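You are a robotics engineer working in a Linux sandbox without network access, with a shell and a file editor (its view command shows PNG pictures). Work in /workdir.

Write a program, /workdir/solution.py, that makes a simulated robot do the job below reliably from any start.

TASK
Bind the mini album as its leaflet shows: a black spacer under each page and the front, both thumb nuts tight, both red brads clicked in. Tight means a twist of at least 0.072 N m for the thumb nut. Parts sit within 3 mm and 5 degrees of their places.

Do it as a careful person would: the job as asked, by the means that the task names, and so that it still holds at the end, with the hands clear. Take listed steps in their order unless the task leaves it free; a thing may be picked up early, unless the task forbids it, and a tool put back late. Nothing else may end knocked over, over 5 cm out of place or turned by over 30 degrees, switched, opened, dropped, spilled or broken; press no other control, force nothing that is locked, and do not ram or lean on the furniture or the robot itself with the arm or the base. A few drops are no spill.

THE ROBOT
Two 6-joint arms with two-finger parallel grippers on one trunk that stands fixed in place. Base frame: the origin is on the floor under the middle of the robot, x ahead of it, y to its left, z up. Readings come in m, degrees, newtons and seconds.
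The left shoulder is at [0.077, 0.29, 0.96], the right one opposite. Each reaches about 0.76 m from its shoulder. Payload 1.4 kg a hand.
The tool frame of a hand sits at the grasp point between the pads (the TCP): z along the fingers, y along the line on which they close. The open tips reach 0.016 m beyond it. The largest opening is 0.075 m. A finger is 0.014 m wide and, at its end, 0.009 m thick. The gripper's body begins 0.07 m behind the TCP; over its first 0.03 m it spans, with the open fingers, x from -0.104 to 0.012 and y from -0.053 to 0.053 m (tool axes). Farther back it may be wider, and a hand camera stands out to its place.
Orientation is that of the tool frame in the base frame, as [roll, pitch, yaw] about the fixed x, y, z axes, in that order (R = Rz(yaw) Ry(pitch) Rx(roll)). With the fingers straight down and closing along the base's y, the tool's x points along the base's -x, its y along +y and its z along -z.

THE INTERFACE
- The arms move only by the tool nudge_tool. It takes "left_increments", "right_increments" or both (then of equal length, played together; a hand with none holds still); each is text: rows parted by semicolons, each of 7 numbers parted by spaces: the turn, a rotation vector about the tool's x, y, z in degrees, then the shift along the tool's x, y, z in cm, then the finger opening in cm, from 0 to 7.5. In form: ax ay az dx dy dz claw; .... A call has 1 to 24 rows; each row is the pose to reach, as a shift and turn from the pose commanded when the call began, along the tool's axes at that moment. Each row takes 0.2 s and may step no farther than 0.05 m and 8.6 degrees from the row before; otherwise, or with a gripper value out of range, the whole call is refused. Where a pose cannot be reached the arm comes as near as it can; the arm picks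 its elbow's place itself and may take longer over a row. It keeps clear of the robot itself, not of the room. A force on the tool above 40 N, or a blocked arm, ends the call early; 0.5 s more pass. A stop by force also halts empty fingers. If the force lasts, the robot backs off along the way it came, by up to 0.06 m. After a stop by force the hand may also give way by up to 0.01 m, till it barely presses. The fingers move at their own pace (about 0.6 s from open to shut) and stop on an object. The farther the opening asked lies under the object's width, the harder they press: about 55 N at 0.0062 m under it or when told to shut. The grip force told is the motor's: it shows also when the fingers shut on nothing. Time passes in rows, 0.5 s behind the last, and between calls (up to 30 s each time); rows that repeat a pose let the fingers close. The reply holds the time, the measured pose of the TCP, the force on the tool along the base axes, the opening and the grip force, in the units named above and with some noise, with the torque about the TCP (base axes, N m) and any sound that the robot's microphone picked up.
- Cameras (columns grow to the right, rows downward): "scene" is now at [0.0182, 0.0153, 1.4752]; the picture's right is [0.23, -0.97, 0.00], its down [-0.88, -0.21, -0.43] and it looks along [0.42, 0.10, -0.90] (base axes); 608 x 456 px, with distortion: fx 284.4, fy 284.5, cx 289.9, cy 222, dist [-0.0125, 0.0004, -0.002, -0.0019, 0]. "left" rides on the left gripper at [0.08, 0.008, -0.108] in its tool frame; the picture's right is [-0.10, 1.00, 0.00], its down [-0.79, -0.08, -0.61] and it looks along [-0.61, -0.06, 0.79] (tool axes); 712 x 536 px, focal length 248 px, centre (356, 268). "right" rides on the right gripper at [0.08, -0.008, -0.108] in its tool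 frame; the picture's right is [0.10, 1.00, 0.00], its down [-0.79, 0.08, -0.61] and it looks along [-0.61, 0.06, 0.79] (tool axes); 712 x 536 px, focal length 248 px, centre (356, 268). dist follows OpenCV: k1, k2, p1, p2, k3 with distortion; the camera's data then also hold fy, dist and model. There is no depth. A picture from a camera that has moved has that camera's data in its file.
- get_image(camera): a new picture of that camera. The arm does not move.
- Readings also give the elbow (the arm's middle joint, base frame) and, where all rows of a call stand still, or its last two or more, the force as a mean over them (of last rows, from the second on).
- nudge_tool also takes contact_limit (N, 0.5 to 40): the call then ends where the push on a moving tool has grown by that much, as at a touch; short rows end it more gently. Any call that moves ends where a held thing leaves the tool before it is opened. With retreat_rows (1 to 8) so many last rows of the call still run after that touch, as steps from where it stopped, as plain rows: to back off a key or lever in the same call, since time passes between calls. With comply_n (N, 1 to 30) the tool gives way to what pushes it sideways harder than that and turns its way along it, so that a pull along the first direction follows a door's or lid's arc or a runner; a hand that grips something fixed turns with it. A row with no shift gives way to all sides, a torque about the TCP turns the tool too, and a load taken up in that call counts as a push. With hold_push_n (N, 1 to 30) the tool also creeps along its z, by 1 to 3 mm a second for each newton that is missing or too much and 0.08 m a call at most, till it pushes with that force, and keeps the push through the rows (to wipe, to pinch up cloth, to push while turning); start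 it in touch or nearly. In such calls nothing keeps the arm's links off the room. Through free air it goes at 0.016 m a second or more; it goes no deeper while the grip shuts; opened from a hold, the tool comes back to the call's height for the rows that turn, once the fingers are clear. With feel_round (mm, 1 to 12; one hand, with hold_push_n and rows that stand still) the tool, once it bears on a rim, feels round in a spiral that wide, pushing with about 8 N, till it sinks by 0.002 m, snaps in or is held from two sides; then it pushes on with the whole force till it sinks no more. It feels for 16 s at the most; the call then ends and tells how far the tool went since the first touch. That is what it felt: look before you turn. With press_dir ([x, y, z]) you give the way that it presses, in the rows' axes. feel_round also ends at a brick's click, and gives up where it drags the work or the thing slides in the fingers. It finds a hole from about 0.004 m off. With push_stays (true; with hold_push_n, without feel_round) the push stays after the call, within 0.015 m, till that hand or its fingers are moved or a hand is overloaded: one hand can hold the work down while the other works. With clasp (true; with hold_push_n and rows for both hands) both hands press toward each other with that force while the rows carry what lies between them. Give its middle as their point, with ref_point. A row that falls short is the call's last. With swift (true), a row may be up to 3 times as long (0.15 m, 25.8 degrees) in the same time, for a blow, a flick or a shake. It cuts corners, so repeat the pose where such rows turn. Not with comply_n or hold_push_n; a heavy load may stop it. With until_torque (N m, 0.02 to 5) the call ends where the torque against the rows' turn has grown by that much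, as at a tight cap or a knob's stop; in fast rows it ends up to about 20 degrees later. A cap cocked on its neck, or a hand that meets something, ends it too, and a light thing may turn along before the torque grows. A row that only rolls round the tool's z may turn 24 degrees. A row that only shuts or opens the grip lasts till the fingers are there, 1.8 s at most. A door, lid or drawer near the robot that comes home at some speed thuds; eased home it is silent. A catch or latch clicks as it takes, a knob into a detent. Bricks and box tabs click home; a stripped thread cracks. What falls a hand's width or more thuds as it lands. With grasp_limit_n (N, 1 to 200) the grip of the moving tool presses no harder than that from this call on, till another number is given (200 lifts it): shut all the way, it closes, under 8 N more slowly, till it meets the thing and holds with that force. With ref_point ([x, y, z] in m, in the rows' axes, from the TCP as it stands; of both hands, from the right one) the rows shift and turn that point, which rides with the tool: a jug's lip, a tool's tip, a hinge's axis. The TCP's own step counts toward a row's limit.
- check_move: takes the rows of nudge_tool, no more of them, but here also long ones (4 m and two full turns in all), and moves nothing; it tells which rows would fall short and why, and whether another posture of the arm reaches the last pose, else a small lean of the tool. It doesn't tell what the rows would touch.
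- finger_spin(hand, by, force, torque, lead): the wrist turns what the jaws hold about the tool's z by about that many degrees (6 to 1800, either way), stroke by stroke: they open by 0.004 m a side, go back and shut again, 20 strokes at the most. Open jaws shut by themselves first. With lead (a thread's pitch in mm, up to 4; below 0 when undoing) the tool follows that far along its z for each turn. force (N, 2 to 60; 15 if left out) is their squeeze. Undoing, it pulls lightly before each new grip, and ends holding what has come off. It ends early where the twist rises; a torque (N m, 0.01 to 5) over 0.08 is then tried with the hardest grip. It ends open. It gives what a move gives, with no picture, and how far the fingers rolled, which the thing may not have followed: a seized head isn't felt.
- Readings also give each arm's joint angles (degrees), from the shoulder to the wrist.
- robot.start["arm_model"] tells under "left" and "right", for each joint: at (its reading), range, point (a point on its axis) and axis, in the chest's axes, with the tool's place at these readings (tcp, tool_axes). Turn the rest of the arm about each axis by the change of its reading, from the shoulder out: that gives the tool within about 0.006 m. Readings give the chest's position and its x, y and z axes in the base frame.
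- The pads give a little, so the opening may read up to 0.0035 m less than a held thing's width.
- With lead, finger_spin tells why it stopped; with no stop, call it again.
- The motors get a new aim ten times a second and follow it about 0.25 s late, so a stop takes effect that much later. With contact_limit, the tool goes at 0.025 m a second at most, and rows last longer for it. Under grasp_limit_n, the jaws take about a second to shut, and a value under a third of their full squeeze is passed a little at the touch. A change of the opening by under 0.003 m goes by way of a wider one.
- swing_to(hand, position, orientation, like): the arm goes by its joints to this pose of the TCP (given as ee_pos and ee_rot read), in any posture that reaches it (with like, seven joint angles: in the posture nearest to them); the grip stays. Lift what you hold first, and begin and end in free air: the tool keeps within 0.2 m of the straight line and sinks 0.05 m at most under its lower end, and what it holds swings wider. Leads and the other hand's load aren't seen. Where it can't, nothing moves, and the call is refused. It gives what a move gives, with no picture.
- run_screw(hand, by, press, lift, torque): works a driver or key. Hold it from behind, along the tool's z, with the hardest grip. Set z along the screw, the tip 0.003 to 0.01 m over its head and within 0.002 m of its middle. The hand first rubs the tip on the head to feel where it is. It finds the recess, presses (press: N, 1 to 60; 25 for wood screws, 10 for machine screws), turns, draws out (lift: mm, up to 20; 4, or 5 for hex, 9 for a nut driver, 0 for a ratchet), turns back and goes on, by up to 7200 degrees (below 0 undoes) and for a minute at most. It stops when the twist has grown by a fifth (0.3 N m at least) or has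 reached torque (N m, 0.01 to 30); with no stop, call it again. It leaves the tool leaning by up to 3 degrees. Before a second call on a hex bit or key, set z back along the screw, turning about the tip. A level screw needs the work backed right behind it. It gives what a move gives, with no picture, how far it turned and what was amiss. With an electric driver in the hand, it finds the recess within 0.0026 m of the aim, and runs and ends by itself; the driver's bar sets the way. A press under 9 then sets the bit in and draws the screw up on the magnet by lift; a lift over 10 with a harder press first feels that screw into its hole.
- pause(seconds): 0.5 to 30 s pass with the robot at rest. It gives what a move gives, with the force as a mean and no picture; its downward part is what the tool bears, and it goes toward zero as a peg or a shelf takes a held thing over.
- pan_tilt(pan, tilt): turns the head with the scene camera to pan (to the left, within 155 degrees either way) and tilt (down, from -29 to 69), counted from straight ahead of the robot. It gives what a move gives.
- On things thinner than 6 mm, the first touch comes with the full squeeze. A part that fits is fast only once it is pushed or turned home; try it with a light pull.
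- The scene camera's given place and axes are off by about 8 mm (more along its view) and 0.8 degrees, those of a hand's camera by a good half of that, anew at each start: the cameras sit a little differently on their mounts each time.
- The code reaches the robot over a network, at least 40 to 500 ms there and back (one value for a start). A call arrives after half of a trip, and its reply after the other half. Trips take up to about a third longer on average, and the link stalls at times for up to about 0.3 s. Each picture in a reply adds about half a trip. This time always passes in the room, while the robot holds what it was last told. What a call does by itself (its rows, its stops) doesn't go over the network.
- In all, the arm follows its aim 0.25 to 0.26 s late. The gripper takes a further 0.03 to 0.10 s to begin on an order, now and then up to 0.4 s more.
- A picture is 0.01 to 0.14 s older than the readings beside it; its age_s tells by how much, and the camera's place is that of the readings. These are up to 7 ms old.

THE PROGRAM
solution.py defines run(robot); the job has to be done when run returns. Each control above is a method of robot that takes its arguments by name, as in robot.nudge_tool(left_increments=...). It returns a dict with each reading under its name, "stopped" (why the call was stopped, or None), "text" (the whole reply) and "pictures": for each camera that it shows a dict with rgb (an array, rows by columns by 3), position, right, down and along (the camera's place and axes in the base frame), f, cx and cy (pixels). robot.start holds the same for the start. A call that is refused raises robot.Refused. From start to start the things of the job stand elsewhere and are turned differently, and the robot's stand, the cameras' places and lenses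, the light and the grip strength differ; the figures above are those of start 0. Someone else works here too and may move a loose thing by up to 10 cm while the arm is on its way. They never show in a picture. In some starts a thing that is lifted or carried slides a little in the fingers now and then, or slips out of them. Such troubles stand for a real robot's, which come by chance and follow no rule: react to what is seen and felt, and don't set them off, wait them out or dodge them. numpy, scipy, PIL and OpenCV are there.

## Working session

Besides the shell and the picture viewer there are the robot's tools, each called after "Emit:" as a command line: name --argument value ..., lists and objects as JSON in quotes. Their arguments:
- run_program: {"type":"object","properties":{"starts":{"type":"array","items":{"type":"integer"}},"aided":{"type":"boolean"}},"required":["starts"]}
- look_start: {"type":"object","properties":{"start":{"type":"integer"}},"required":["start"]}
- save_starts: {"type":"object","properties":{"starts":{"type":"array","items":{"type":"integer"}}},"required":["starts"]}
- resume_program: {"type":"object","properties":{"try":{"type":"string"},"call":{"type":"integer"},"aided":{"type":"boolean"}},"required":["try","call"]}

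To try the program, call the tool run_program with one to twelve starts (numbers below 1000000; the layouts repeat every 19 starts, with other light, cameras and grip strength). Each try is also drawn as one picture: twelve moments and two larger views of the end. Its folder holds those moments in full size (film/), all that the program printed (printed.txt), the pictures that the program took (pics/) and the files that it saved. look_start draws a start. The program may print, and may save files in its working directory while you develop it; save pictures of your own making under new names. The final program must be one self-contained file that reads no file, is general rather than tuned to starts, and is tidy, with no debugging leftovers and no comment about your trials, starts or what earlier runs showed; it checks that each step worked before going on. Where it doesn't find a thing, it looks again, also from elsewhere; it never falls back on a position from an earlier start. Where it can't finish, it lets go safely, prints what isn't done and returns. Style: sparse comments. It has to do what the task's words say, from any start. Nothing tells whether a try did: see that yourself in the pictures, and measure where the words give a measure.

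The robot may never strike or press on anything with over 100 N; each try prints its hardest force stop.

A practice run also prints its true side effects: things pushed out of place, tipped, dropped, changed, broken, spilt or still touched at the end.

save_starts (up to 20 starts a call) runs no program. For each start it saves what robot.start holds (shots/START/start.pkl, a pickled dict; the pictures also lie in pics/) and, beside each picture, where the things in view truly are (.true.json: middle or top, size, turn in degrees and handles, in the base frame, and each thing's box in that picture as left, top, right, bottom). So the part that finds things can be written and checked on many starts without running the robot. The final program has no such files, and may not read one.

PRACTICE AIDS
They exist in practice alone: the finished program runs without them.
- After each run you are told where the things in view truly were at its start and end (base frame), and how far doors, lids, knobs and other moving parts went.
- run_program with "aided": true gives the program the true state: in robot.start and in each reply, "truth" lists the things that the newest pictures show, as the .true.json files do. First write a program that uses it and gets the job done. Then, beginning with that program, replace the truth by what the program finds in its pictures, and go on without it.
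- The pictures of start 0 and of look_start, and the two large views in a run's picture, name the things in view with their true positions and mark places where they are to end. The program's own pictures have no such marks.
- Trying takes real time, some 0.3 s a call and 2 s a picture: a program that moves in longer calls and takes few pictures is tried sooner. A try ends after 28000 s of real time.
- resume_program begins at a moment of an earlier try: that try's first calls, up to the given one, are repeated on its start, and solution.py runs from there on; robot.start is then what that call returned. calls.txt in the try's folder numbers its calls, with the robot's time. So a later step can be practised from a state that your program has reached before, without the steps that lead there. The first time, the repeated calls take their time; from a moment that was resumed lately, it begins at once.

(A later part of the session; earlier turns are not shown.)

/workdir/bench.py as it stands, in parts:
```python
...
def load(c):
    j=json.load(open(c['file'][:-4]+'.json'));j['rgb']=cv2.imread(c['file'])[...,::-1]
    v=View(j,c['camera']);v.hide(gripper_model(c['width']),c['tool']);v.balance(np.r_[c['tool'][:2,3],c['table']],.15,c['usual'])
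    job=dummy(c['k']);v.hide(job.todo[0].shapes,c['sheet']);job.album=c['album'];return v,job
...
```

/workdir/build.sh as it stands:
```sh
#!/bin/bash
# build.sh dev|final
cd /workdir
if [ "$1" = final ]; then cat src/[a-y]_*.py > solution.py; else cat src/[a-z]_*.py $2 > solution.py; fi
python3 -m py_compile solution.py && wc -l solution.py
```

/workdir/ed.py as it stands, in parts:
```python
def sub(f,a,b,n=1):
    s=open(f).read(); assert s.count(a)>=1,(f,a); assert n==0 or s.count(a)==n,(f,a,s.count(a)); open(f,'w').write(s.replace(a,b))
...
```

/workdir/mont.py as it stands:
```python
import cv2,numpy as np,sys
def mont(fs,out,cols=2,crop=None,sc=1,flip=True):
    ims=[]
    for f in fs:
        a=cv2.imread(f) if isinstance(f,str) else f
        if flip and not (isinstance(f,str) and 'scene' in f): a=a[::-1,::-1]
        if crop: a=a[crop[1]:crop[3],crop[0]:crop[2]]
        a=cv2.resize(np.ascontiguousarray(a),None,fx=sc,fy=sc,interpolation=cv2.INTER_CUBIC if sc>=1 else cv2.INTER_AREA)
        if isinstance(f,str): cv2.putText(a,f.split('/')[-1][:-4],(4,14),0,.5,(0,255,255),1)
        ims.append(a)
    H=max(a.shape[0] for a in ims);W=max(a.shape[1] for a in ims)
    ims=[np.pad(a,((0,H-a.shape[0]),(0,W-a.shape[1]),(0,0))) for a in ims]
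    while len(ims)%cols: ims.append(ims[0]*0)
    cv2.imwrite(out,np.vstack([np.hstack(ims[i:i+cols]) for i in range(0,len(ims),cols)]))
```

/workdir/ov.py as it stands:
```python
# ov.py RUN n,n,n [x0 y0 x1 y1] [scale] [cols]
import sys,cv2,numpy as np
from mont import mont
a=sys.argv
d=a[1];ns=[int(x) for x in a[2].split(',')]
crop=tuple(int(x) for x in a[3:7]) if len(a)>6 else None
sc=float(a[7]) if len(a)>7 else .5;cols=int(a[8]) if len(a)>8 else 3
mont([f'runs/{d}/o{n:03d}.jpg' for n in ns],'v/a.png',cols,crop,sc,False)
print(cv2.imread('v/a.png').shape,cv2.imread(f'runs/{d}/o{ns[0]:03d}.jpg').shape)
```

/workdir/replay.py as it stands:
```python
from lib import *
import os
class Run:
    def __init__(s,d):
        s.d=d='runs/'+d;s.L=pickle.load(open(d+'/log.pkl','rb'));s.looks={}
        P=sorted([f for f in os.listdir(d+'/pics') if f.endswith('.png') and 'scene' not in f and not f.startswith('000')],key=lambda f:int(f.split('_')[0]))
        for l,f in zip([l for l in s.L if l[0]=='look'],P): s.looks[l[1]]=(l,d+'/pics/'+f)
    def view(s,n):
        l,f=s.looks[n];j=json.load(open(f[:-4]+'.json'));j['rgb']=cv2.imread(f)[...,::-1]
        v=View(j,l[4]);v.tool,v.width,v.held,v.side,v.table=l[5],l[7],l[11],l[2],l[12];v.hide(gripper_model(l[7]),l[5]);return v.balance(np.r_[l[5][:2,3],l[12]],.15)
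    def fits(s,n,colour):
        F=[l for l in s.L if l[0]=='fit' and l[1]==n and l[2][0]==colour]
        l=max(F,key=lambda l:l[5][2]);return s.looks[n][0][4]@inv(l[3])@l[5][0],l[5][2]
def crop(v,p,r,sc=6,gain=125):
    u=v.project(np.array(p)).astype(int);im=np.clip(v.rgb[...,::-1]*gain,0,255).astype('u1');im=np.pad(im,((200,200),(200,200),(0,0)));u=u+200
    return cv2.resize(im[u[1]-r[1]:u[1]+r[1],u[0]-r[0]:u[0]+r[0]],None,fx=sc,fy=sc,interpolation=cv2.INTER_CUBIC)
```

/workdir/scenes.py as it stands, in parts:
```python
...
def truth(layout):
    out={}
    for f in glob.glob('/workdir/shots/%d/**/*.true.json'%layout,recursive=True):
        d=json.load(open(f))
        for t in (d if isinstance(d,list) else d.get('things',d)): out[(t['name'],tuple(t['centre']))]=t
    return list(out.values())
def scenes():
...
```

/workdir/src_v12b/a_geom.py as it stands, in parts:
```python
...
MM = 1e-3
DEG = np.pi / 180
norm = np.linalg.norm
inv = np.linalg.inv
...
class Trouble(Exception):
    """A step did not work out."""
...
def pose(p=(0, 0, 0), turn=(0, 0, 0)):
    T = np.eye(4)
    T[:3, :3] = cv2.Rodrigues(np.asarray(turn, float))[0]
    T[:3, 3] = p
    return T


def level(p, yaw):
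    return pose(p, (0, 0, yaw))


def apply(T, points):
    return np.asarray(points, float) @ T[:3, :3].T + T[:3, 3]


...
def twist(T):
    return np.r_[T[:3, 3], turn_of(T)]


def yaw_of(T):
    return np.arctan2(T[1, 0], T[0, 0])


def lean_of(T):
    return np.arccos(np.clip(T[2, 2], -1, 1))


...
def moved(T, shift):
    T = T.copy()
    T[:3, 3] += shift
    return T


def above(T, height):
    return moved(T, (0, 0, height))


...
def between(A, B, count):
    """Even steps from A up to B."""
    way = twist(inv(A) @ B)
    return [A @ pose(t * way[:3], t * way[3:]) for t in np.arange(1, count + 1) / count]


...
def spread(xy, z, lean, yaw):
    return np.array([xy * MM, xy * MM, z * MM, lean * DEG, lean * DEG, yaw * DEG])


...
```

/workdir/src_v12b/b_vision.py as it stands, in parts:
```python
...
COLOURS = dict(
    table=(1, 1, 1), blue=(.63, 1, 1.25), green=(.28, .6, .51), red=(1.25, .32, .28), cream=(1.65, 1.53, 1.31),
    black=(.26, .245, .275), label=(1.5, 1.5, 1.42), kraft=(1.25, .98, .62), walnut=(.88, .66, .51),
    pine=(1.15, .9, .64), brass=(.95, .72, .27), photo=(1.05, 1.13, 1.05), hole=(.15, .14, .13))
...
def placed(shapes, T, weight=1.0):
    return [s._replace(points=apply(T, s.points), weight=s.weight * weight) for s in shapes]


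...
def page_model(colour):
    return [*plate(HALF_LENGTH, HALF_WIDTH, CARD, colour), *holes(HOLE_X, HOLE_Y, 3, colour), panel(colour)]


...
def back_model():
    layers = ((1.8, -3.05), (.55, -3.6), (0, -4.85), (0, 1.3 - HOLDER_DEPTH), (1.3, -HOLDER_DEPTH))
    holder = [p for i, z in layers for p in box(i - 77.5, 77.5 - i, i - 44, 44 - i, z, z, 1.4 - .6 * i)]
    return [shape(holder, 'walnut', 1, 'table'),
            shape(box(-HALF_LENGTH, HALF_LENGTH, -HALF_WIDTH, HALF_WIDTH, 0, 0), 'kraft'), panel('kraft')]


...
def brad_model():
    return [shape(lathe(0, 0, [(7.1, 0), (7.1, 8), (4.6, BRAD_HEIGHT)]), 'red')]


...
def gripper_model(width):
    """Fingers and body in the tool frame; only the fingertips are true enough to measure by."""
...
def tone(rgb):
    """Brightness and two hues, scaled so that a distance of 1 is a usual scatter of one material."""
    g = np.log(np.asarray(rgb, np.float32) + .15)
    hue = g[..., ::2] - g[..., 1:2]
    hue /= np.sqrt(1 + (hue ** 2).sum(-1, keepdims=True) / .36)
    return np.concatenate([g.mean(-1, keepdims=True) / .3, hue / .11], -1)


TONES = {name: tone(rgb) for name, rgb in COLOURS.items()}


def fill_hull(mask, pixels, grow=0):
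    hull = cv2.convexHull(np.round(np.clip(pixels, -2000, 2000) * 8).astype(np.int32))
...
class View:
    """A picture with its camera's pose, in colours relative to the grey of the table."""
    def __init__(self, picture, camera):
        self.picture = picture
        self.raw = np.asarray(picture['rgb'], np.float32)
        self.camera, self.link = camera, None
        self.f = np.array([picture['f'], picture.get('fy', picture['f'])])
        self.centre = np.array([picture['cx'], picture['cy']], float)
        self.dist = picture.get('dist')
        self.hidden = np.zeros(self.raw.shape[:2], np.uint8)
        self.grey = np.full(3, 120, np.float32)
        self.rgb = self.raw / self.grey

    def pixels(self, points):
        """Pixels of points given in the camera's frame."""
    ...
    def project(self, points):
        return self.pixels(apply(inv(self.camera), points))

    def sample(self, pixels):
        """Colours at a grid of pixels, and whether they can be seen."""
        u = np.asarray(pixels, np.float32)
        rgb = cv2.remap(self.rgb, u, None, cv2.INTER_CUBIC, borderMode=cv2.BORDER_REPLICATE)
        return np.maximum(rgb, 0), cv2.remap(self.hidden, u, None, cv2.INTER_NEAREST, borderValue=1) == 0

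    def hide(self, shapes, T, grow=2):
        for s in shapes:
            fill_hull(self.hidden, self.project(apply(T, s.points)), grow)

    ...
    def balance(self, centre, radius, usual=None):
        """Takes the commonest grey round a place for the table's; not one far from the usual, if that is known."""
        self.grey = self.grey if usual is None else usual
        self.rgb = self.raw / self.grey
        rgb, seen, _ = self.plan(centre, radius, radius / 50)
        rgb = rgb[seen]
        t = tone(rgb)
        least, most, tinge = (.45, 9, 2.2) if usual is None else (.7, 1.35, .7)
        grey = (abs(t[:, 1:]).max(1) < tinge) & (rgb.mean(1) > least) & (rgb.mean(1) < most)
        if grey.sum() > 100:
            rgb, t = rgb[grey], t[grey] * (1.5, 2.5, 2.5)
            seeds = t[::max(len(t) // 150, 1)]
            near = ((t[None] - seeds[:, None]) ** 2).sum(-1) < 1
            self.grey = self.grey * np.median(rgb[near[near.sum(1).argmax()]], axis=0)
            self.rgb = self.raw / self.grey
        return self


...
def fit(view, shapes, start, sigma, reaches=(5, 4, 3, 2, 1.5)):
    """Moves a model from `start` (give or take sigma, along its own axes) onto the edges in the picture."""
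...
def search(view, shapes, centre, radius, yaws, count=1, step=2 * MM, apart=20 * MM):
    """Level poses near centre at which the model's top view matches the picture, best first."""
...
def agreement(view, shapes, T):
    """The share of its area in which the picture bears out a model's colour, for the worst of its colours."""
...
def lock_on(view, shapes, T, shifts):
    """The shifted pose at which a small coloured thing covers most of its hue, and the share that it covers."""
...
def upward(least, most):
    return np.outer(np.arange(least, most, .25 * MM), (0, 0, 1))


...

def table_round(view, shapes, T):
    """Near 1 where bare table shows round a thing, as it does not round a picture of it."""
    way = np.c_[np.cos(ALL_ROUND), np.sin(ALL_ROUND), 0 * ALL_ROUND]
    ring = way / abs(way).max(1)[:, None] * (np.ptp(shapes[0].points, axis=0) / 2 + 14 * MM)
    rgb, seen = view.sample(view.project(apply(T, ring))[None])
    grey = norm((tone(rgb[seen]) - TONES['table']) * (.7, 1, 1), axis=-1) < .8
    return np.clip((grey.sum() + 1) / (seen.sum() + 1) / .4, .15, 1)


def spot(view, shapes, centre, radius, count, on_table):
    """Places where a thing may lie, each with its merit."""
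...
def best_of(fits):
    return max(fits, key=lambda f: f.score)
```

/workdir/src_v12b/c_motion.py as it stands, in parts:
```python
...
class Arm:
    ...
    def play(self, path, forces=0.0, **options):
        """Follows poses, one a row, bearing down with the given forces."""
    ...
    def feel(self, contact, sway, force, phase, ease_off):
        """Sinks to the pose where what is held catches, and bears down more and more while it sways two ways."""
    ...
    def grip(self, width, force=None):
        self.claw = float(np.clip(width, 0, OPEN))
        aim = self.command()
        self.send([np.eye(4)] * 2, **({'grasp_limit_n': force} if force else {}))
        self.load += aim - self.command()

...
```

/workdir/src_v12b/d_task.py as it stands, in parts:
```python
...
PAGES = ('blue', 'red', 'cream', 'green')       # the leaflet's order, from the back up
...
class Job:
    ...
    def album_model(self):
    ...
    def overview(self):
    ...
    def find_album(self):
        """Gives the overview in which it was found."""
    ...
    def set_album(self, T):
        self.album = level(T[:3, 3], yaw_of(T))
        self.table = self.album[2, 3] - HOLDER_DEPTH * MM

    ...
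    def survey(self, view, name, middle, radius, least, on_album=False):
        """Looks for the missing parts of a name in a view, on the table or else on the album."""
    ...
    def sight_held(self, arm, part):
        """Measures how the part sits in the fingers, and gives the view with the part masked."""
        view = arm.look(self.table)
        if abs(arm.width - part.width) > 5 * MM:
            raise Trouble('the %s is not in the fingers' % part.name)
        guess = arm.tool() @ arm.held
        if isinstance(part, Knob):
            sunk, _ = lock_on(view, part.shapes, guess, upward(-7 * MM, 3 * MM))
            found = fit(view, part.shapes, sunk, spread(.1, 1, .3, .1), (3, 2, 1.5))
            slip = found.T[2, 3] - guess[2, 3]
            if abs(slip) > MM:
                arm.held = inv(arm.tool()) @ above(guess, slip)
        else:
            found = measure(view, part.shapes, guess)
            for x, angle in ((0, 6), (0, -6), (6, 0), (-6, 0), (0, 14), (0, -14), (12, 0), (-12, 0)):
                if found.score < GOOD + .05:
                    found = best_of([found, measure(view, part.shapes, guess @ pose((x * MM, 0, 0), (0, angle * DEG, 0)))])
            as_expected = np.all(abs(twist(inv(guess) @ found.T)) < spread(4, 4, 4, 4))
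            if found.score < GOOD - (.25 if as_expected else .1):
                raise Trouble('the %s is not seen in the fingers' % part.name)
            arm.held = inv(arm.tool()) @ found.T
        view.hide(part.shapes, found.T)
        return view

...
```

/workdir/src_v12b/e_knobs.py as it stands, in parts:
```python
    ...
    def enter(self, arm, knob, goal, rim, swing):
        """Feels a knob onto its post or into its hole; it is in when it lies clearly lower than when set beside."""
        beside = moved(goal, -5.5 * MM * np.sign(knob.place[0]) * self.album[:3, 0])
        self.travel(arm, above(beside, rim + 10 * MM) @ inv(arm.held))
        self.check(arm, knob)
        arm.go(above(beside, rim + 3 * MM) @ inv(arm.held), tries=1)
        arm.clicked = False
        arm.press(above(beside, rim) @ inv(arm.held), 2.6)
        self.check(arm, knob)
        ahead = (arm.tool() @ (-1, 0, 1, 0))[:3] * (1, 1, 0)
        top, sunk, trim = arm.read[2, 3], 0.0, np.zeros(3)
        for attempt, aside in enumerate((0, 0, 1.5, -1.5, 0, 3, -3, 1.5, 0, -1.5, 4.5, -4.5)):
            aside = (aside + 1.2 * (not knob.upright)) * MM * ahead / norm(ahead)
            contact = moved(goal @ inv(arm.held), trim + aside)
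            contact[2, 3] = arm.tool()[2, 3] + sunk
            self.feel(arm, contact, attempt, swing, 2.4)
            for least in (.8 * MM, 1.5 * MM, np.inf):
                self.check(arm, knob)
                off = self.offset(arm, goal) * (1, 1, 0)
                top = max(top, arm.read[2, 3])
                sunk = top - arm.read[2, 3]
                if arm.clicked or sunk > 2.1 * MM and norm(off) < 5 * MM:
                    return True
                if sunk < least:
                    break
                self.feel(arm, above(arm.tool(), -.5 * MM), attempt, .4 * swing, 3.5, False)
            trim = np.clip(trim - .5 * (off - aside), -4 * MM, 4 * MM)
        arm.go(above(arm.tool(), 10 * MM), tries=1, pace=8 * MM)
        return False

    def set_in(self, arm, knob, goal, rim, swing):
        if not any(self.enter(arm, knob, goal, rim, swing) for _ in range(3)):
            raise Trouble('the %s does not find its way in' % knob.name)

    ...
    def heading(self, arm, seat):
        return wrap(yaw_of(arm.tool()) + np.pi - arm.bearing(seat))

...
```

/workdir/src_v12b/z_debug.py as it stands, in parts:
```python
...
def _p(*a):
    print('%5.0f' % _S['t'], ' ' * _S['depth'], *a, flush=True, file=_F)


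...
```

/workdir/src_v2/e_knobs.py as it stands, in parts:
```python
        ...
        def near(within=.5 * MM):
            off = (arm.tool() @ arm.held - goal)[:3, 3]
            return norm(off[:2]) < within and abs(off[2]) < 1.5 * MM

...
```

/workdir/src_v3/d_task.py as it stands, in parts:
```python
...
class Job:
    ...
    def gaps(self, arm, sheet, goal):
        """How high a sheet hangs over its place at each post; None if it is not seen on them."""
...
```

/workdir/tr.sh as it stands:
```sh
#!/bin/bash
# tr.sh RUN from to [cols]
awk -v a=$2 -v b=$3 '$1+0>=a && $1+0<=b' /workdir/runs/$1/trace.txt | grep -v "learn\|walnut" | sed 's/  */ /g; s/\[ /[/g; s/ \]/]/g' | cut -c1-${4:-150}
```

```bash
cd /workdir && grep "survey -> cream\|find ->" runs/034_start243/trace.txt | cut -c1-140; ./tr.sh 034_start243 381 480 130 | grep -v " go -> \|grip ->" | head -50; python3 ov.py 034_start243 1 0 0 1216 912 1 1
```

```text
   11  survey -> cream [515.2 176.3 772.2] yaw 135.7 lean 0.0
  390   survey -> cream None
  393   survey -> cream None
  400   survey -> cream None
  405   survey -> cream [ 519.1 -139.2  772. ] yaw -138.4 lean 0.0
  405  find -> [ 519.1 -139.2  772. ] yaw -138.4 lean 0.0
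 381 recover -> None
 381 find cream
 390 o058 cream 0.35 323 [1.32 -3.19 2.08 -0.02 -0.01 0.65] (4 fits)
 390 survey -> cream None
 393 o059 cream 0.43 216 [0.85 -0.62 0.05 0. 0. 0.5] (4 fits)
 393 survey -> cream None
 400 o060 cream 0.13 180 [-4.14 -1.61 -0.87 0.04 0.02 4.74] (4 fits)
 400 survey -> cream None
 405 o061 cream 0.57 96 [0.48 -0.29 -0.05 0.01 -0.01 -3.43] (4 fits)
 405 survey -> cream [519.1 -139.2 772.] yaw -138.4 lean 0.0
 405 find -> [519.1 -139.2 772.] yaw -138.4 lean 0.0
 405 true_up ==== TRUEUP
 411 o062 kraft 0.73 432 [-0.05 -0.13 0.19 0.03 -0.16 0.13] (9 fits)
 411 find_back -> ==== back [-0.13 -1.18 0.78 -0.49 -0.2 0.29]
 411 true_up -> ==== trued
 411 bind ==== cream call 175
 411 plan -> cream w58 cost 8 right grip [3. -0. 12.] tilt 10
 417 o063 cream 0.9 332 [-0.03 -0. 0.02 0.09 -0.01 -0.] (8 fits)
 417 o063 photo 0.81 105 [0.35 0.04 -0.09 0.01 0.29 0.07] 
 417 sight -> True [522.6 -142.6 771.9] yaw 40.6 lean 0.2
 417 take -> False
 417 bind ==== cream call 178
 417 plan -> cream w58 cost 7 right grip [-3. 0. 12.] tilt 10
 420 o064 cream 0.89 335 [0.01 -0.02 -0.02 0.22 -0.02 -0.01] (8 fits)
 420 o064 photo 0.77 106 [0.44 0. -0.12 0.01 0.27 0.07] 
 420 sight -> True [522.4 -142.4 770.9] yaw 40.6 lean 0.4
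 422 o065 cream 0.81 383 [-0.05 0.52 -0.17 -0.26 -0.04 0.01] (7 fits)
 422 o065 photo 0.88 113 [0.55 0.01 -0.07 -0.01 0.41 0.12] 
 422 sight -> True [522. -142. 770.7] yaw 40.6 lean 0.6
 429 take -> True
 437 o066 cream 0.76 382 [1.01 -0.19 0.78 0.09 -5.49 -0.05] (9 fits)
 437 check -> [1.1 -22.53 15. 1.1 -22.57 14.27]
 440 o067 cream 0.77 383 [-0.02 -0.01 -0.03 -0.36 5.83 0.06] (9 fits)
 440 check -> [0.97 -1.73 2.8 0.97 -1.47 3.07]
 440 feel sway [2.5 2.5]
 447 play -> None off [-1.25 -1.25 -4.57] [-0.63 -0.31 0.05] F [-0.5, -1.5, -1.2] M [0.03, -0.01, 0.01] w 56.7 f 2.2 
 447 o068 cream 0.78 384 [0.06 -0.07 0.04 0.57 -0. -0.02] 
 447 check -> [-2.6 -1.37 -3.87 -2.6 -1.42 -3.55]
 447 feel sway [1.8 1.8]
 454 play -> None off [-2.31 -0.69 -4.02] [-0.71 -0.04 0.33] F [-2.8, -2.1, 0.4] M [0.03, 0.03, -0.12] w 56.7 f 2.2 
 454 o069 cream 0.74 382 [-0.04 0.08 0.04 -0.08 0.06 0.1] (9 fits)
 454 check -> [-2.08 -0.97 -11.03 -2.08 -0.55 -10.97]
 458 play -> None off [-1.64 0.74 0.26] [-0.27 -0.14 0.19] F [1.8, 1.8, 1.1] M [0.01, 0.0, 0.01] w 56.7 f 0.0 
 458 o070 cream 0.74 379 [0.18 -0.02 -0.14 0.04 0.05 0.02] (9 fits)
 458 check -> [-2.32 -0.01 -18.84 -2.33 0.25 -18.61]
 464 o071 cream 0.86 356 [-1.96 0.08 1.6 0.18 0.14 -0.02] 
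 464 seated -> True [-3.47 0.07 1.72 0.23 0.01 0.08]
 464 bind ==== spacer call 201
 464 plan -> spacer w16 cost 12 right grip [-5. 0. 13.] tilt 20
 473 o072 black 0.99 174 [0.02 0. -0.09 0.08 0.05 -0.01] (2 fits)
(912, 1216, 3) (912, 1216, 3)
```

View /workdir/v/a.png

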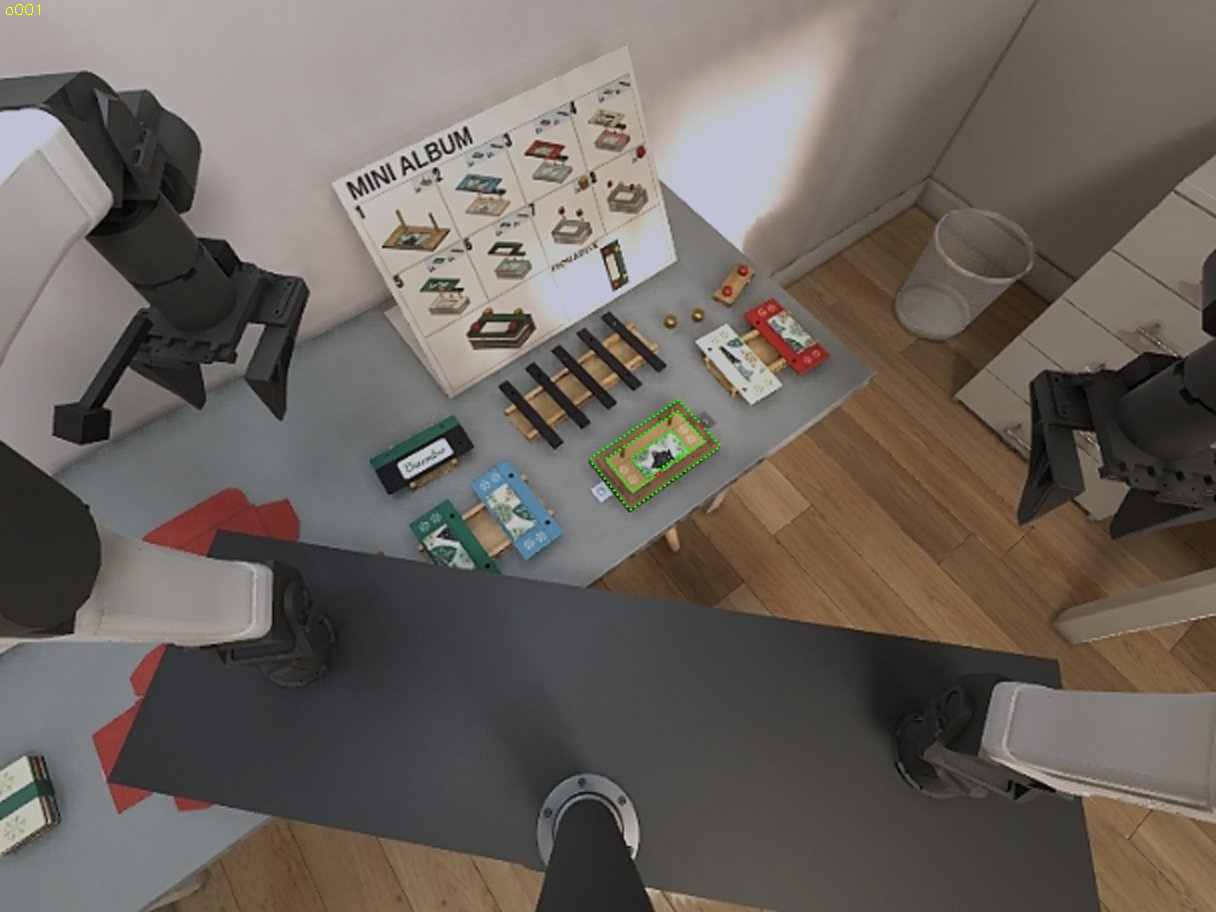

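```bash
cd /workdir && cat scenes.py | head -60; echo ----; cat bench.py | head -50; ls shots | wc -l; grep "find_album\|plumb" runs/034_start243/trace.txt
```

```text
from lib import *
import os
class Fake:
    def __init__(s,start,pic): s.start=start; s.pic=pic
    def get_image(s,camera): return dict(pictures=dict(scene=s.pic))
def truth(layout):
    out={}
    for f in glob.glob('/workdir/shots/%d/**/*.true.json'%layout,recursive=True):
        d=json.load(open(f))
        for t in (d if isinstance(d,list) else d.get('things',d)): out[(t['name'],tuple(t['centre']))]=t
    return list(out.values())
def scenes():
    for d in sorted(glob.glob('/workdir/runs/0*_start*')):
        if int(d.split('/')[-1][:3])<7: continue
        n=int(d.split('start')[1]); F=sorted(f for f in glob.glob(d+'/pics/*scene.png') if '000_' not in f)
        if not F: continue
        j=json.load(open(F[0][:-4]+'.json')); j['rgb']=cv2.imread(F[0])[...,::-1]
        job=Job(Fake(pickle.load(open('/workdir/shots/%d/start.pkl'%(n%19),'rb')),j))
        for a in job.arms:
            a.parked=True; a.q=a.solve(a.chest @ hand_pose((.25, .37 if a.side == 'left' else -.37, .04), 0))
        yield d.split('/')[-1],n,job
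----
from replay import *
import sys,re
def dummy(k,capped=0):
    j=Job.__new__(Job); j.height=0.;j.todo=[];j.done=[]
    for name in PAGES+('front',):
        shapes,t=(front_model(),COVER) if name=='front' else (page_model(name),CARD)
        j.todo+=[Sheet('spacer',spacer_model(),16,STRIP),Sheet(name,shapes,2*HALF_WIDTH,t)]
    j.todo+=[Knob('nut',nut_model(),18,0,(s*HOLE_X,HOLE_Y),3) for s in (-1,1)]+[Knob('brad',brad_model(),14.4,BLOCK,(s*BRAD_X,BRAD_Y),1.5) for s in (-1,1)]
    for _ in range(k):
        p=j.todo[0];p.seat=j.seat(p);j.height+=p.thickness if isinstance(p,Sheet) else 0
        if p.name=='nut': p.arm=1
        j.done.append(j.todo.pop(0))
    return j
def cases(run):
    R=Run(run);k=-1;last=None;out=[];seen=set();truth=None;usual={}
    for side in ('left','right'): usual[side]=np.median([R.view(n).grey for n in [n for n in R.looks if R.looks[n][0][2]==side][:5]],axis=0)
    order=['spacer','blue','spacer','red','spacer','cream','spacer','green','spacer','front']
    for l in open(R.d+'/trace.txt'):
        if '====' in l:
            name=l.split()[3]
            if name!=last: k+=1;last=name
            if name=='nut': break
        m=re.search(r' o(\d+) walnut',l)
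        if m and k>=0:
            n=int(m[1]);L=R.looks[n][0]
            if L[11] is None or n in seen: continue
            seen.add(n)
            F=[f for f in R.L if f[0]=='fit' and f[1]==n]
            W=[f for f in F if f[2][0]=='walnut'];S=[f for f in F if f[2][0]!='walnut']
            if not S: continue
            out.append(dict(run=run,n=n,k=k,file=R.looks[n][1],camera=L[4],tool=L[5],width=L[7],table=L[12],usual=usual[L[2]],side=L[2],album=W[0][4],sheet=max(S,key=lambda f:f[5][2])[5][0],old=max(W,key=lambda f:f[5][2])[5][0]))
    return out
def load(c):
    j=json.load(open(c['file'][:-4]+'.json'));j['rgb']=cv2.imread(c['file'])[...,::-1]
    v=View(j,c['camera']);v.hide(gripper_model(c['width']),c['tool']);v.balance(np.r_[c['tool'][:2,3],c['table']],.15,c['usual'])
    job=dummy(c['k']);v.hide(job.todo[0].shapes,c['sheet']);job.album=c['album'];return v,job
if __name__=='__main__':
    C=[c for s in range(19,31) for c in cases('017_start%d'%s)];pickle.dump(C,open('cases.pkl','wb'));print(len(C))
    D=np.array([twist(inv(c['album'])@c['old'])/spread(1,1,1,1) for c in C])
    print(np.percentile(abs(D),[50,90,97,99,100],axis=0))
    for c,d in zip(C,D):
        if norm(d[:3])>4 or norm(d[3:])>2: print(c['run'][-2:],c['n'],c['k'],c['side'],d)
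20
    5  find_album -> [377.7 -38.6 748.8] yaw -45.5 lean 0.0
   11  plumb -> [366.6 -37.1 771.4] yaw -45.5 lean 0.0
```

```bash
cd /workdir && cat > an119.py <<'P'
from scenes import *
import sys,copy,multiprocessing as mp
def true_places(n):
    T=truth(n%19); out={}
    for t in T: out.setdefault(t['name'],[]).append(np.array(t['centre'][:2]))
    return out
def judge(job,n):
    P=true_places(n); shift=np.array([.377,-.026])-job.album[:2,3]; bad=[]
    for part in job.todo:
        key=dict(spacer='spacer strip',front='album front',nut='thumb nut',brad='berry brad').get(part.name,'album page')
        if part.T is None: bad.append(part.name+'?'); continue
        C=P.get(key,[])
        if key=='album page':
            C=sorted(C,key=lambda c:c[0]); C=[C[dict(green=0,blue=1,cream=2,red=3)[part.name]]] if len(C)==4 else C
        if key=='berry brad' and len(C)<2: continue
        if min(norm(part.T[:2,3]+shift-c) for c in C)>.03: bad.append('%s@%s'%(part.name,np.round(part.T[:2,3],2)))
    return bad
def one(a):
    name,n,job=a
    job.park=lambda arm:None
    view=job.find_album(); A=job.album.copy(); cam=view.camera.copy(); hid=view.hidden.copy(); res=[]
    for mode,z in MODES:
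        for p in job.todo: p.T=None
        view.camera=cam.copy(); view.hidden=hid.copy()
        ray=A[:3,3]-cam[:3,3]; s=ray*((z-A[2,3])/ray[2]) if z else 0*ray
        job.set_album(moved(A,s))
        if mode=='cam': view.camera=moved(cam,s)
        view.balance(job.album[:3,3],.25)
        for nm in ('front',)+PAGES+('spacer','brad','nut'): job.survey(view,nm,job.album[:2,3],.45,.05)
        res.append(judge(job,n))
    return name,round(A[2,3]*1000),res
MODES=eval(sys.argv[1])
if __name__=='__main__':
    S=[s for s in scenes() if s[0][:3]>=sys.argv[2]]
    seen=set();S=[s for s in S[::-1] if not (s[1] in seen or seen.add(s[1]))]
    print(len(S))
    with mp.Pool(2) as p: R=p.map(one,S)
    for r in R:
        if any(r[2]): print(*r)
    print([sum(bool(r[2][k]) for r in R) for k in range(len(MODES))], np.std([r[1] for r in R]))
P
time OMP_NUM_THREADS=1 timeout 570 python3 an119.py "[('ray',0),('ray',.771),('ray',.76)]" 031 2>&1 | tail -30
```

```text
20
034_start243 749 [['cream@[0.49 0.28]'], ['cream@[0.52 0.18]'], ['cream@[0.52 0.18]']]
[1, 1, 1] 11.168146668091353
real	6m29.094s
user	11m29.899s
sys	0m3.462s
```

```bash
cd /workdir && cat > an120.py <<'P'
from scenes import *
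import sys,multiprocessing as mp
def one(a):
    name,n,job=a
    job.park=lambda arm:None
    A=level((.377,-.026,.76),-45*DEG)
    pic=job.robot.pic; view=job.overview().balance(A[:3,3],.25)
    T=search(view,back_model(),A[:3,3],.04,[-45*DEG],step=3*MM)[0][1]
    job.set_album(fit(view,back_model(),T,spread(15,30,.3,5),(5,4,3,3,2,1.5)).T)
    view.balance(job.album[:3,3],.25); view.hide(job.album_model(),job.album)
    shift=job.album[:2,3]-A[:2,3]
    C=sorted([t for t in truth(n%19) if t['name']=='album page'],key=lambda t:t['centre'][0])
    t=C[-2]; G=level(np.r_[np.array(t['centre'][:2])+shift,job.table+15*MM],t['yaw']*DEG)
    shapes=page_model('cream')
    f=fit(view,shapes,G,spread(5,2,.3,5),(5,4,3,2,1.5))
    pts=apply(f.T,np.array([(x,y,0) for x in (-55,-48,48,55) for y in (-20,-8,5)]+[(x,20,0) for x in range(-25,26,10)])*MM)
    rgb,_=view.sample(view.project(pts)[None]); m=np.median(rgb[0],axis=0)
    return name,view.grey,m,tone(m)-TONES['cream'],round(f.score,2),round(agreement(view,shapes,f.T),2),round(table_round(view,shapes,f.T),2)
if __name__=='__main__':
    S=list(scenes()); seen=set();S=[s for s in S[::-1] if not (s[1] in seen or seen.add(s[1]))]
    with mp.Pool(2) as p: R=p.map(one,S)
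    D=np.array([r[3] for r in R]);print(len(R),np.percentile(D,[0,5,50,95,100],axis=0))
    for r in sorted(R,key=lambda r:r[4]*(.15+r[5]))[:8]: print(*r)
    print([r for r in R if '243' in r[0]])
P
time OMP_NUM_THREADS=1 python3 an120.py
```

```text
138 [[-0.18 -0.97  0.02]
 [-0.12 -0.4   0.06]
 [ 0.05 -0.19  0.15]
 [ 0.18 -0.06  0.27]
 [ 0.42  0.03  0.83]]
023_start88 [131.7  134.95 133.67] [1.61 1.55 1.33] [ 0.   -0.26  0.04] 0.89 1.0 1.0
017_start28 [130.73 135.35 123.28] [1.65 1.55 1.37] [ 0.05 -0.13  0.2 ] 0.89 1.0 1.0
017_start20 [127.17 126.05 117.88] [1.61 1.54 1.34] [-0.   -0.25  0.1 ] 0.9 1.0 1.0
018_start37 [103.77 106.52  97.63] [1.76 1.65 1.43] [ 0.23 -0.09  0.11] 0.91 1.0 1.0
027_start116 [119.65 121.44 117.28] [1.64 1.55 1.35] [ 0.04 -0.13  0.15] 0.92 1.0 1.0
027_start114 [142.02 136.45 126.52] [1.67 1.61 1.41] [ 0.14 -0.31  0.18] 0.92 1.0 1.0
026_start104 [151.26 150.18 135.8 ] [1.63 1.55 1.38] [ 0.05 -0.24  0.27] 0.92 1.0 1.0
025_start98 [121.67 122.12 116.98] [1.67 1.59 1.4 ] [ 0.11 -0.2   0.22] 0.92 1.0 1.0
[('034_start243', array([166.67, 164.5 , 148.52], dtype=float32), array([1.53, 1.55, 1.46], dtype=float32), array([ 0.04, -0.71,  0.72], dtype=float32), np.float64(0.96), np.float64(1.0), np.float64(1.0))]
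real	0m18.407s
user	0m23.877s
sys	0m5.232s
```

```bash
cd /workdir && cat > an121.py <<'P'
from scenes import *
import sys,multiprocessing as mp
def one(a):
    name,n,job=a
    job.park=lambda arm:None
    A=level((.377,-.026,.76),-45*DEG)
    view=job.overview().balance(A[:3,3],.25)
    T=search(view,back_model(),A[:3,3],.04,[-45*DEG],step=3*MM)[0][1]
    job.set_album(fit(view,back_model(),T,spread(15,30,.3,5),(5,4,3,3,2,1.5)).T)
    view.balance(job.album[:3,3],.25); view.hide(job.album_model(),job.album)
    shift=job.album[:2,3]-A[:2,3]
    C=sorted([t for t in truth(n%19) if t['name']=='album page'],key=lambda t:t['centre'][0])
    c=np.array(C[-2]['centre'][:2])+shift
    out=[]
    for clip in (0,1):
        for k,v in COLOURS.items(): TONES[k]=tone(np.minimum(v,255/view.grey) if clip else v)
        pl=spot(view,page_model('cream'),np.r_[job.album[:2,3],job.table+15*MM],.45,4,True)
        good=[m for m,T in pl if norm(T[:2,3]-c)<.02]; bad=[m for m,T in pl if norm(T[:2,3]-c)>.04]
        out+=[max(good+[0]),max(bad+[0])]
        if '243' in name: print([(round(m,2),np.round(T[:2,3],2)) for m,T in pl])
    return name,view.grey,np.array(out)
if __name__=='__main__':
    S=list(scenes()); seen=set();S=[s for s in S[::-1] if not (s[1] in seen or seen.add(s[1]))]
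    with mp.Pool(2) as p: R=p.map(one,S[:70])
    for r in sorted(R,key=lambda r:r[2][0]-r[2][1])[:10]: print(*r)
    print(np.median([r[2] for r in R],axis=0))
P
time OMP_NUM_THREADS=1 python3 an121.py
```

```text
034_start243 [166.67 164.5  148.52] [0.17 0.16 0.35 0.15]
030_start201 [152.06 145.5  132.32] [0.38 0.2  0.38 0.2 ]
025_start98 [121.67 122.12 116.98] [0.46 0.26 0.46 0.26]
034_start245 [124.54 117.74 108.96] [0.44 0.22 0.44 0.22]
034_start249 [130.64 128.97 120.46] [0.47 0.24 0.47 0.24]
026_start106 [127.13 123.69 114.47] [0.49 0.23 0.49 0.23]
027_start87 [140.76 142.85 136.03] [0.5  0.24 0.5  0.24]
030_start133 [127.98 122.61 108.22] [0.45 0.18 0.45 0.18]
024_start94 [141.43 140.67 135.32] [0.49 0.23 0.49 0.23]
024_start92 [156.07 150.56 139.91] [0.45 0.18 0.46 0.21]
[0.49 0.16 0.49 0.16]
real	1m38.641s
user	3m2.817s
sys	0m2.537s
```

```bash
cd /workdir && cat ed.py && cat > p22.py <<'P'
from ed import *
sub(B, '''TONES = {name: tone(rgb) for name, rgb in COLOURS.items()}


''', '')
sub(B, '''        self.grey = np.full(3, 120, np.float32)
        self.rgb = self.raw / self.grey

''', '''        self.set_grey(np.full(3, 120, np.float32))

    def set_grey(self, grey):
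        """Also sets the tones to be expected; in a bright picture the pale ones are cut off at white."""
        self.grey, self.rgb = grey, self.raw / grey
        self.tones = dict(zip(COLOURS, tone(np.minimum(list(COLOURS.values()), 255 / grey))))

''')
sub(B, '''        self.grey = self.grey if usual is None else usual
        self.rgb = self.raw / self.grey
''', '''        if usual is not None:
            self.set_grey(usual)
''')
sub(B, '''            self.grey = self.grey * np.median(rgb[near[near.sum(1).argmax()]], axis=0)
            self.rgb = self.raw / self.grey
''', '''            self.set_grey(self.grey * np.median(rgb[near[near.sum(1).argmax()]], axis=0))
''')
s = open(B).read().replace('TONES[', 'view.tones['); open(B, 'w').write(s)
sub(B, '''    likeness = {name: np.where(seen, 1 / (1 + (((tones - view.tones[name]) * (.8, 1, 1)) ** 2).sum(-1) / 4) - .4, 0).astype(np.float32)
                for name in {s.colour for s in shapes if s.side > 0}}
''', '''    gaps = {name: (tones - view.tones[name]) * (.8, 1, 1) for name in {s.colour for s in shapes if s.side > 0}}
    likeness = {name: np.float32(seen * (1 / (1 + (gap ** 2).sum(-1) / 4) - .4)) for name, gap in gaps.items()}
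''')
sub(B, '''def table_round(view, shapes, T):''', '''def tipped(view, shapes, T, heading):
    """Fits a small thing that may have tipped sideways between fingers that point along a heading."""
    pivot = level(apply(T, shapes[0].points).mean(0), heading)
    model = placed(shapes, inv(pivot) @ T)
    sigma = spread(.4, 1, 8, .1) * (1, 1, 1, 1, .2, 1)
    found = best_of(fit(view, model, pivot @ pose(turn=(lean * DEG, 0, 0)), sigma, (3, 3, 2, 1.5)) for lean in (0, -15, 15))
    return found._replace(T=found.T @ inv(pivot) @ T)


def table_round(view, shapes, T):''')
sub(D, '''            slip = found.T[2, 3] - guess[2, 3]
            if abs(slip) > MM:
                arm.held = inv(arm.tool()) @ above(guess, slip)
''', '''            slip = found.T[2, 3] - guess[2, 3]
            if abs(slip) > MM:
                arm.held = inv(arm.tool()) @ above(guess, slip)
            if part.name == 'brad':
                other = tipped(view, part.shapes, found.T, yaw_of(arm.tool()))
                wedged = arm.width > part.width - .5 * MM
                if lean_of(inv(guess) @ other.T) > 9 * DEG and other.score > found.score + (.02 if wedged else .2):
                    arm.held, found = inv(arm.tool()) @ other.T, other
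''')
sub(E, '''        top, sunk, trim = arm.read[2, 3], 0.0, np.zeros(3)
''', '''        held, top, sunk, trim = arm.held, arm.read[2, 3], 0.0, np.zeros(3)
''')
sub(E, '''                if arm.clicked or sunk > 2.1 * MM and norm(off) < 5 * MM:
                    return True
                if sunk < least:
                    break
                self.feel(arm, above(arm.tool(), -.5 * MM), attempt, .4 * swing, 3.5, False)
''', '''                slid = np.any(abs(twist(inv(held) @ arm.held)) > spread(1.6, 1.6, 8, 8))
                if arm.clicked or sunk > 2.1 * MM and norm(off) < 5 * MM and not slid:
                    return True
                if slid or sunk < least:
                    break
                self.feel(arm, above(arm.tool(), -.5 * MM), attempt, .4 * swing, 3.5, False)
            if slid:
                break
''')
sub(E, "for _ in range(3)):\n            raise Trouble('the %s does not find its way in'", "for _ in range(4)):\n            raise Trouble('the %s does not find its way in'")
P
python3 p22.py && ./build.sh dev && cat > an122.py <<'P'
exec(open('lib.py').read())
cases=pickle.load(open('brads.pkl','rb'))
shapes=brad_model();R=[]
for c in cases:
    d,num,f,camera,tool,width,held,grey=c
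    pic=json.load(open(f[:-4]+'.json')); pic['rgb']=cv2.imread(f)[...,::-1].copy()
    v=View(pic,camera); v.hide(gripper_model(width),tool); v.set_grey(grey)
    guess=tool@held
    sunk,_=lock_on(v,shapes,guess,upward(-7*MM,3*MM))
    found=fit(v,shapes,sunk,spread(.1,1,.3,.1),(3,2,1.5))
    o=tipped(v,shapes,found.T,yaw_of(tool))
    if lean_of(inv(guess)@o.T)>9*DEG: print(d,num,'w %.1f lean %.0f gain %.2f'%(width/MM,lean_of(inv(guess)@o.T)/DEG,o.score-found.score),twist(inv(guess)@o.T)/spread(1,1,1,1))
P
python3 an122.py
```

```text
def sub(f,a,b,n=1):
    s=open(f).read(); assert s.count(a)>=1,(f,a); assert n==0 or s.count(a)==n,(f,a,s.count(a)); open(f,'w').write(s.replace(a,b))
def cut(f,a,b,new):
    s=open(f).read(); assert s.count(a)==1,(f,a,s.count(a)); i=s.index(a); j=s.index(b,i+len(a)) if b else len(s); open(f,'w').write(s[:i]+new+s[j:])
A='src/a_geom.py';B='src/b_vision.py';C='src/c_motion.py';D='src/d_task.py';E='src/e_knobs.py';Z='src/z_debug.py'
2193 solution.py
023_start67 161 w 12.7 lean 9 gain 0.00 [ 0.43 -0.87  0.36 -8.24 -4.04 -0.19]
023_start78 154 w 13.1 lean 9 gain 0.12 [ 0.42 -0.86  0.21 -8.31 -3.9  -0.1 ]
023_start79 151 w 12.8 lean 10 gain 0.15 [ 0.46 -1.07  0.75 -9.15 -3.63 -0.14]
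023_start88 159 w 13.4 lean 9 gain 0.11 [-0.4   0.73  0.87  8.31  4.51  0.07]
027_start115 150 w 13.4 lean 9 gain 0.06 [-0.38  0.93  0.48  8.4   3.42  0.01]
034_start240 168 w 13.2 lean 9 gain 0.12 [-0.4   0.78  0.32  8.32  4.38  0.1 ]
034_start240 169 w 13.2 lean 10 gain 0.11 [-0.52  0.98  0.03  8.41  4.88  0.05]
034_start247 155 w 14.5 lean 15 gain 0.03 [  0.57  -1.18  -1.36 -13.52  -6.29  -0.14]
034_start251 165 w 13.1 lean 9 gain 0.04 [ 0.48 -0.86  0.27 -8.28 -4.54 -0.13]
```

```bash
cd /workdir && cat > p23.py <<'P'
from ed import *
sub(B, '''    sigma = spread(.4, 1, 8, .1) * (1, 1, 1, 1, .2, 1)
    found = best_of(fit(view, model, pivot @ pose(turn=(lean * DEG, 0, 0)), sigma, (3, 3, 2, 1.5)) for lean in (0, -15, 15))
''', '''    starts = [pivot @ pose(turn=(lean * DEG, 0, 0)) for lean in (0, -17, 17)]
    found = best_of(fit(view, model, start, spread(.4, 1, 6, .1), (3, 3, 2, 1.5)) for start in starts)
''')
sub(D, '''            slip = found.T[2, 3] - guess[2, 3]
            if abs(slip) > MM:
                arm.held = inv(arm.tool()) @ above(guess, slip)
            if part.name == 'brad':
                other = tipped(view, part.shapes, found.T, yaw_of(arm.tool()))
                wedged = arm.width > part.width - .5 * MM
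                if lean_of(inv(guess) @ other.T) > 9 * DEG and other.score > found.score + (.02 if wedged else .2):
                    arm.held, found = inv(arm.tool()) @ other.T, other
''', '''            slip = found.T[2, 3] - guess[2, 3]
            if abs(slip) > MM:
                arm.held = inv(arm.tool()) @ above(guess, slip)
            if part.name == 'brad' and arm.width > part.width - .5 * MM:     # askew, it holds the fingers apart
                found = tipped(view, part.shapes, sunk, yaw_of(arm.tool()))
                if lean_of(inv(guess) @ found.T) > 11 * DEG:
                    arm.held = inv(arm.tool()) @ found.T
''')
P
python3 p23.py && ./build.sh dev && sed -i 's/tipped(v,shapes,found.T/tipped(v,shapes,sunk/; s/>9\*DEG/>11*DEG/' an122.py && python3 an122.py; cat > x11.py <<'P'

def _patch(job, start):
    rng = np.random.default_rng(int(abs(start['left_ee_pos'][0]) * 1e4 + abs(start['right_ee_pos'][1]) * 1e5))
    feel0 = job.feel
    def feel(arm, contact, attempt, swing, force, ease_off=True):
        part = job.todo[0]
        if part.name != 'brad' or getattr(part, 'spoilt', False): return feel0(arm, contact, attempt, swing, force, ease_off)
        part.spoilt = True
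        w0 = arm.width
        side = arm.tool()[:3, 1] * (1, 1, 0) * rng.choice([-1, 1])
        for f in (9, 5, 3):
            arm.grip(0, f)
            T = arm.tool()
            arm.play(between(T, moved(T, side * 3.5 * MM), 10), 3)
            arm.grip(0, 50)
            if arm.width > w0 + .8 * MM: break
        print('SPOIL f%d w %.1f -> %.1f' % (f, w0 / MM, arm.width / MM)); _p('==== SPOIL', f, w0, arm.width)
        return feel0(arm, contact, attempt, swing, force, ease_off)
    job.feel = feel
P
./build.sh dev x11.py; python3 lint.py
```

```text
2192 solution.py
023_start67 157 w 12.7 lean 13 gain 0.00 [  0.76  -1.12   0.77 -10.53  -7.71   0.24]
023_start67 161 w 12.7 lean 11 gain -0.05 [  0.35  -1.09   0.36 -10.66  -3.55  -0.47]
023_start78 154 w 13.1 lean 12 gain 0.06 [  0.48  -1.17   0.21 -11.28  -4.53  -0.26]
023_start82 153 w 13.0 lean 12 gain 0.00 [-0.69  0.98  0.14  9.42  7.11  0.59]
023_start87 163 w 13.0 lean 12 gain 0.11 [-0.65  1.07  0.12 10.32  6.4   0.48]
023_start88 159 w 13.4 lean 13 gain 0.05 [-0.7   0.98  0.92 10.66  7.18  0.28]
023_start88 160 w 13.4 lean 12 gain -0.01 [-0.62  0.83  0.57  9.26  7.15  0.44]
027_start115 150 w 13.4 lean 11 gain 0.22 [-0.92  0.77 -0.03  7.06  9.01  0.82]
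027_start87 159 w 13.5 lean 15 gain -0.00 [  0.69  -1.49   1.87 -13.83  -6.46  -0.17]
034_start240 169 w 13.2 lean 13 gain 0.18 [-0.79  1.02  0.02  9.67  7.99  0.39]
034_start242 151 w 13.2 lean 15 gain 0.07 [-0.62  1.34  1.01 13.89  6.21  0.24]
034_start242 152 w 13.2 lean 11 gain 0.14 [-0.3   1.03  0.52 10.58  3.24 -0.15]
034_start246 178 w 13.3 lean 12 gain 0.20 [-0.28  1.05  0.29 11.25  3.33 -0.22]
034_start247 155 w 14.5 lean 19 gain 0.05 [  0.27  -1.56  -1.22 -18.21  -4.28  -0.78]
034_start247 156 w 14.5 lean 17 gain 0.10 [  0.18  -1.48   0.65 -16.82  -3.21  -0.8 ]
034_start248 157 w 13.2 lean 12 gain 0.12 [-0.33  1.3   0.59 11.49  2.75 -0.27]
034_start249 164 w 13.5 lean 12 gain 0.10 [-0.72  1.24  0.16 10.57  5.93  0.13]
2211 solution.py
unused globals ['_time']
unknown attrs {'score', 'seen'}
unused methods {'__getattr__'} unused attrs {'spoilt'}
```

```bash
cd /workdir && cat > p24.py <<'P'
from ed import *
sub(B, '''    starts = [pivot @ pose(turn=(lean * DEG, 0, 0)) for lean in (0, -17, 17)]
    found = best_of(fit(view, model, start, spread(.4, 1, 6, .1), (3, 3, 2, 1.5)) for start in starts)
''', '''    starts = [pivot @ pose(turn=(lean * DEG, 0, 0)) for lean in (0, -15, 15)]
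    found = best_of(fit(view, model, start, spread(.4, 1, 8, .1), (3, 3, 2, 1.5)) for start in starts)
    found = fit(view, model, found.T, spread(.4, 1, 8, .1) * (1, 1, 1, 2, .2, 1), (3, 2, 2, 1.5))
''')
P
python3 p24.py && python3 an122.py; ./build.sh dev x11.py
```

```text
034_start247 155 w 14.5 lean 20 gain 0.10 [  0.21  -1.58  -1.2  -19.21  -4.18  -0.72]
034_start247 156 w 14.5 lean 18 gain 0.14 [  0.09  -1.43   0.63 -17.29  -2.87  -0.8 ]
2212 solution.py
```

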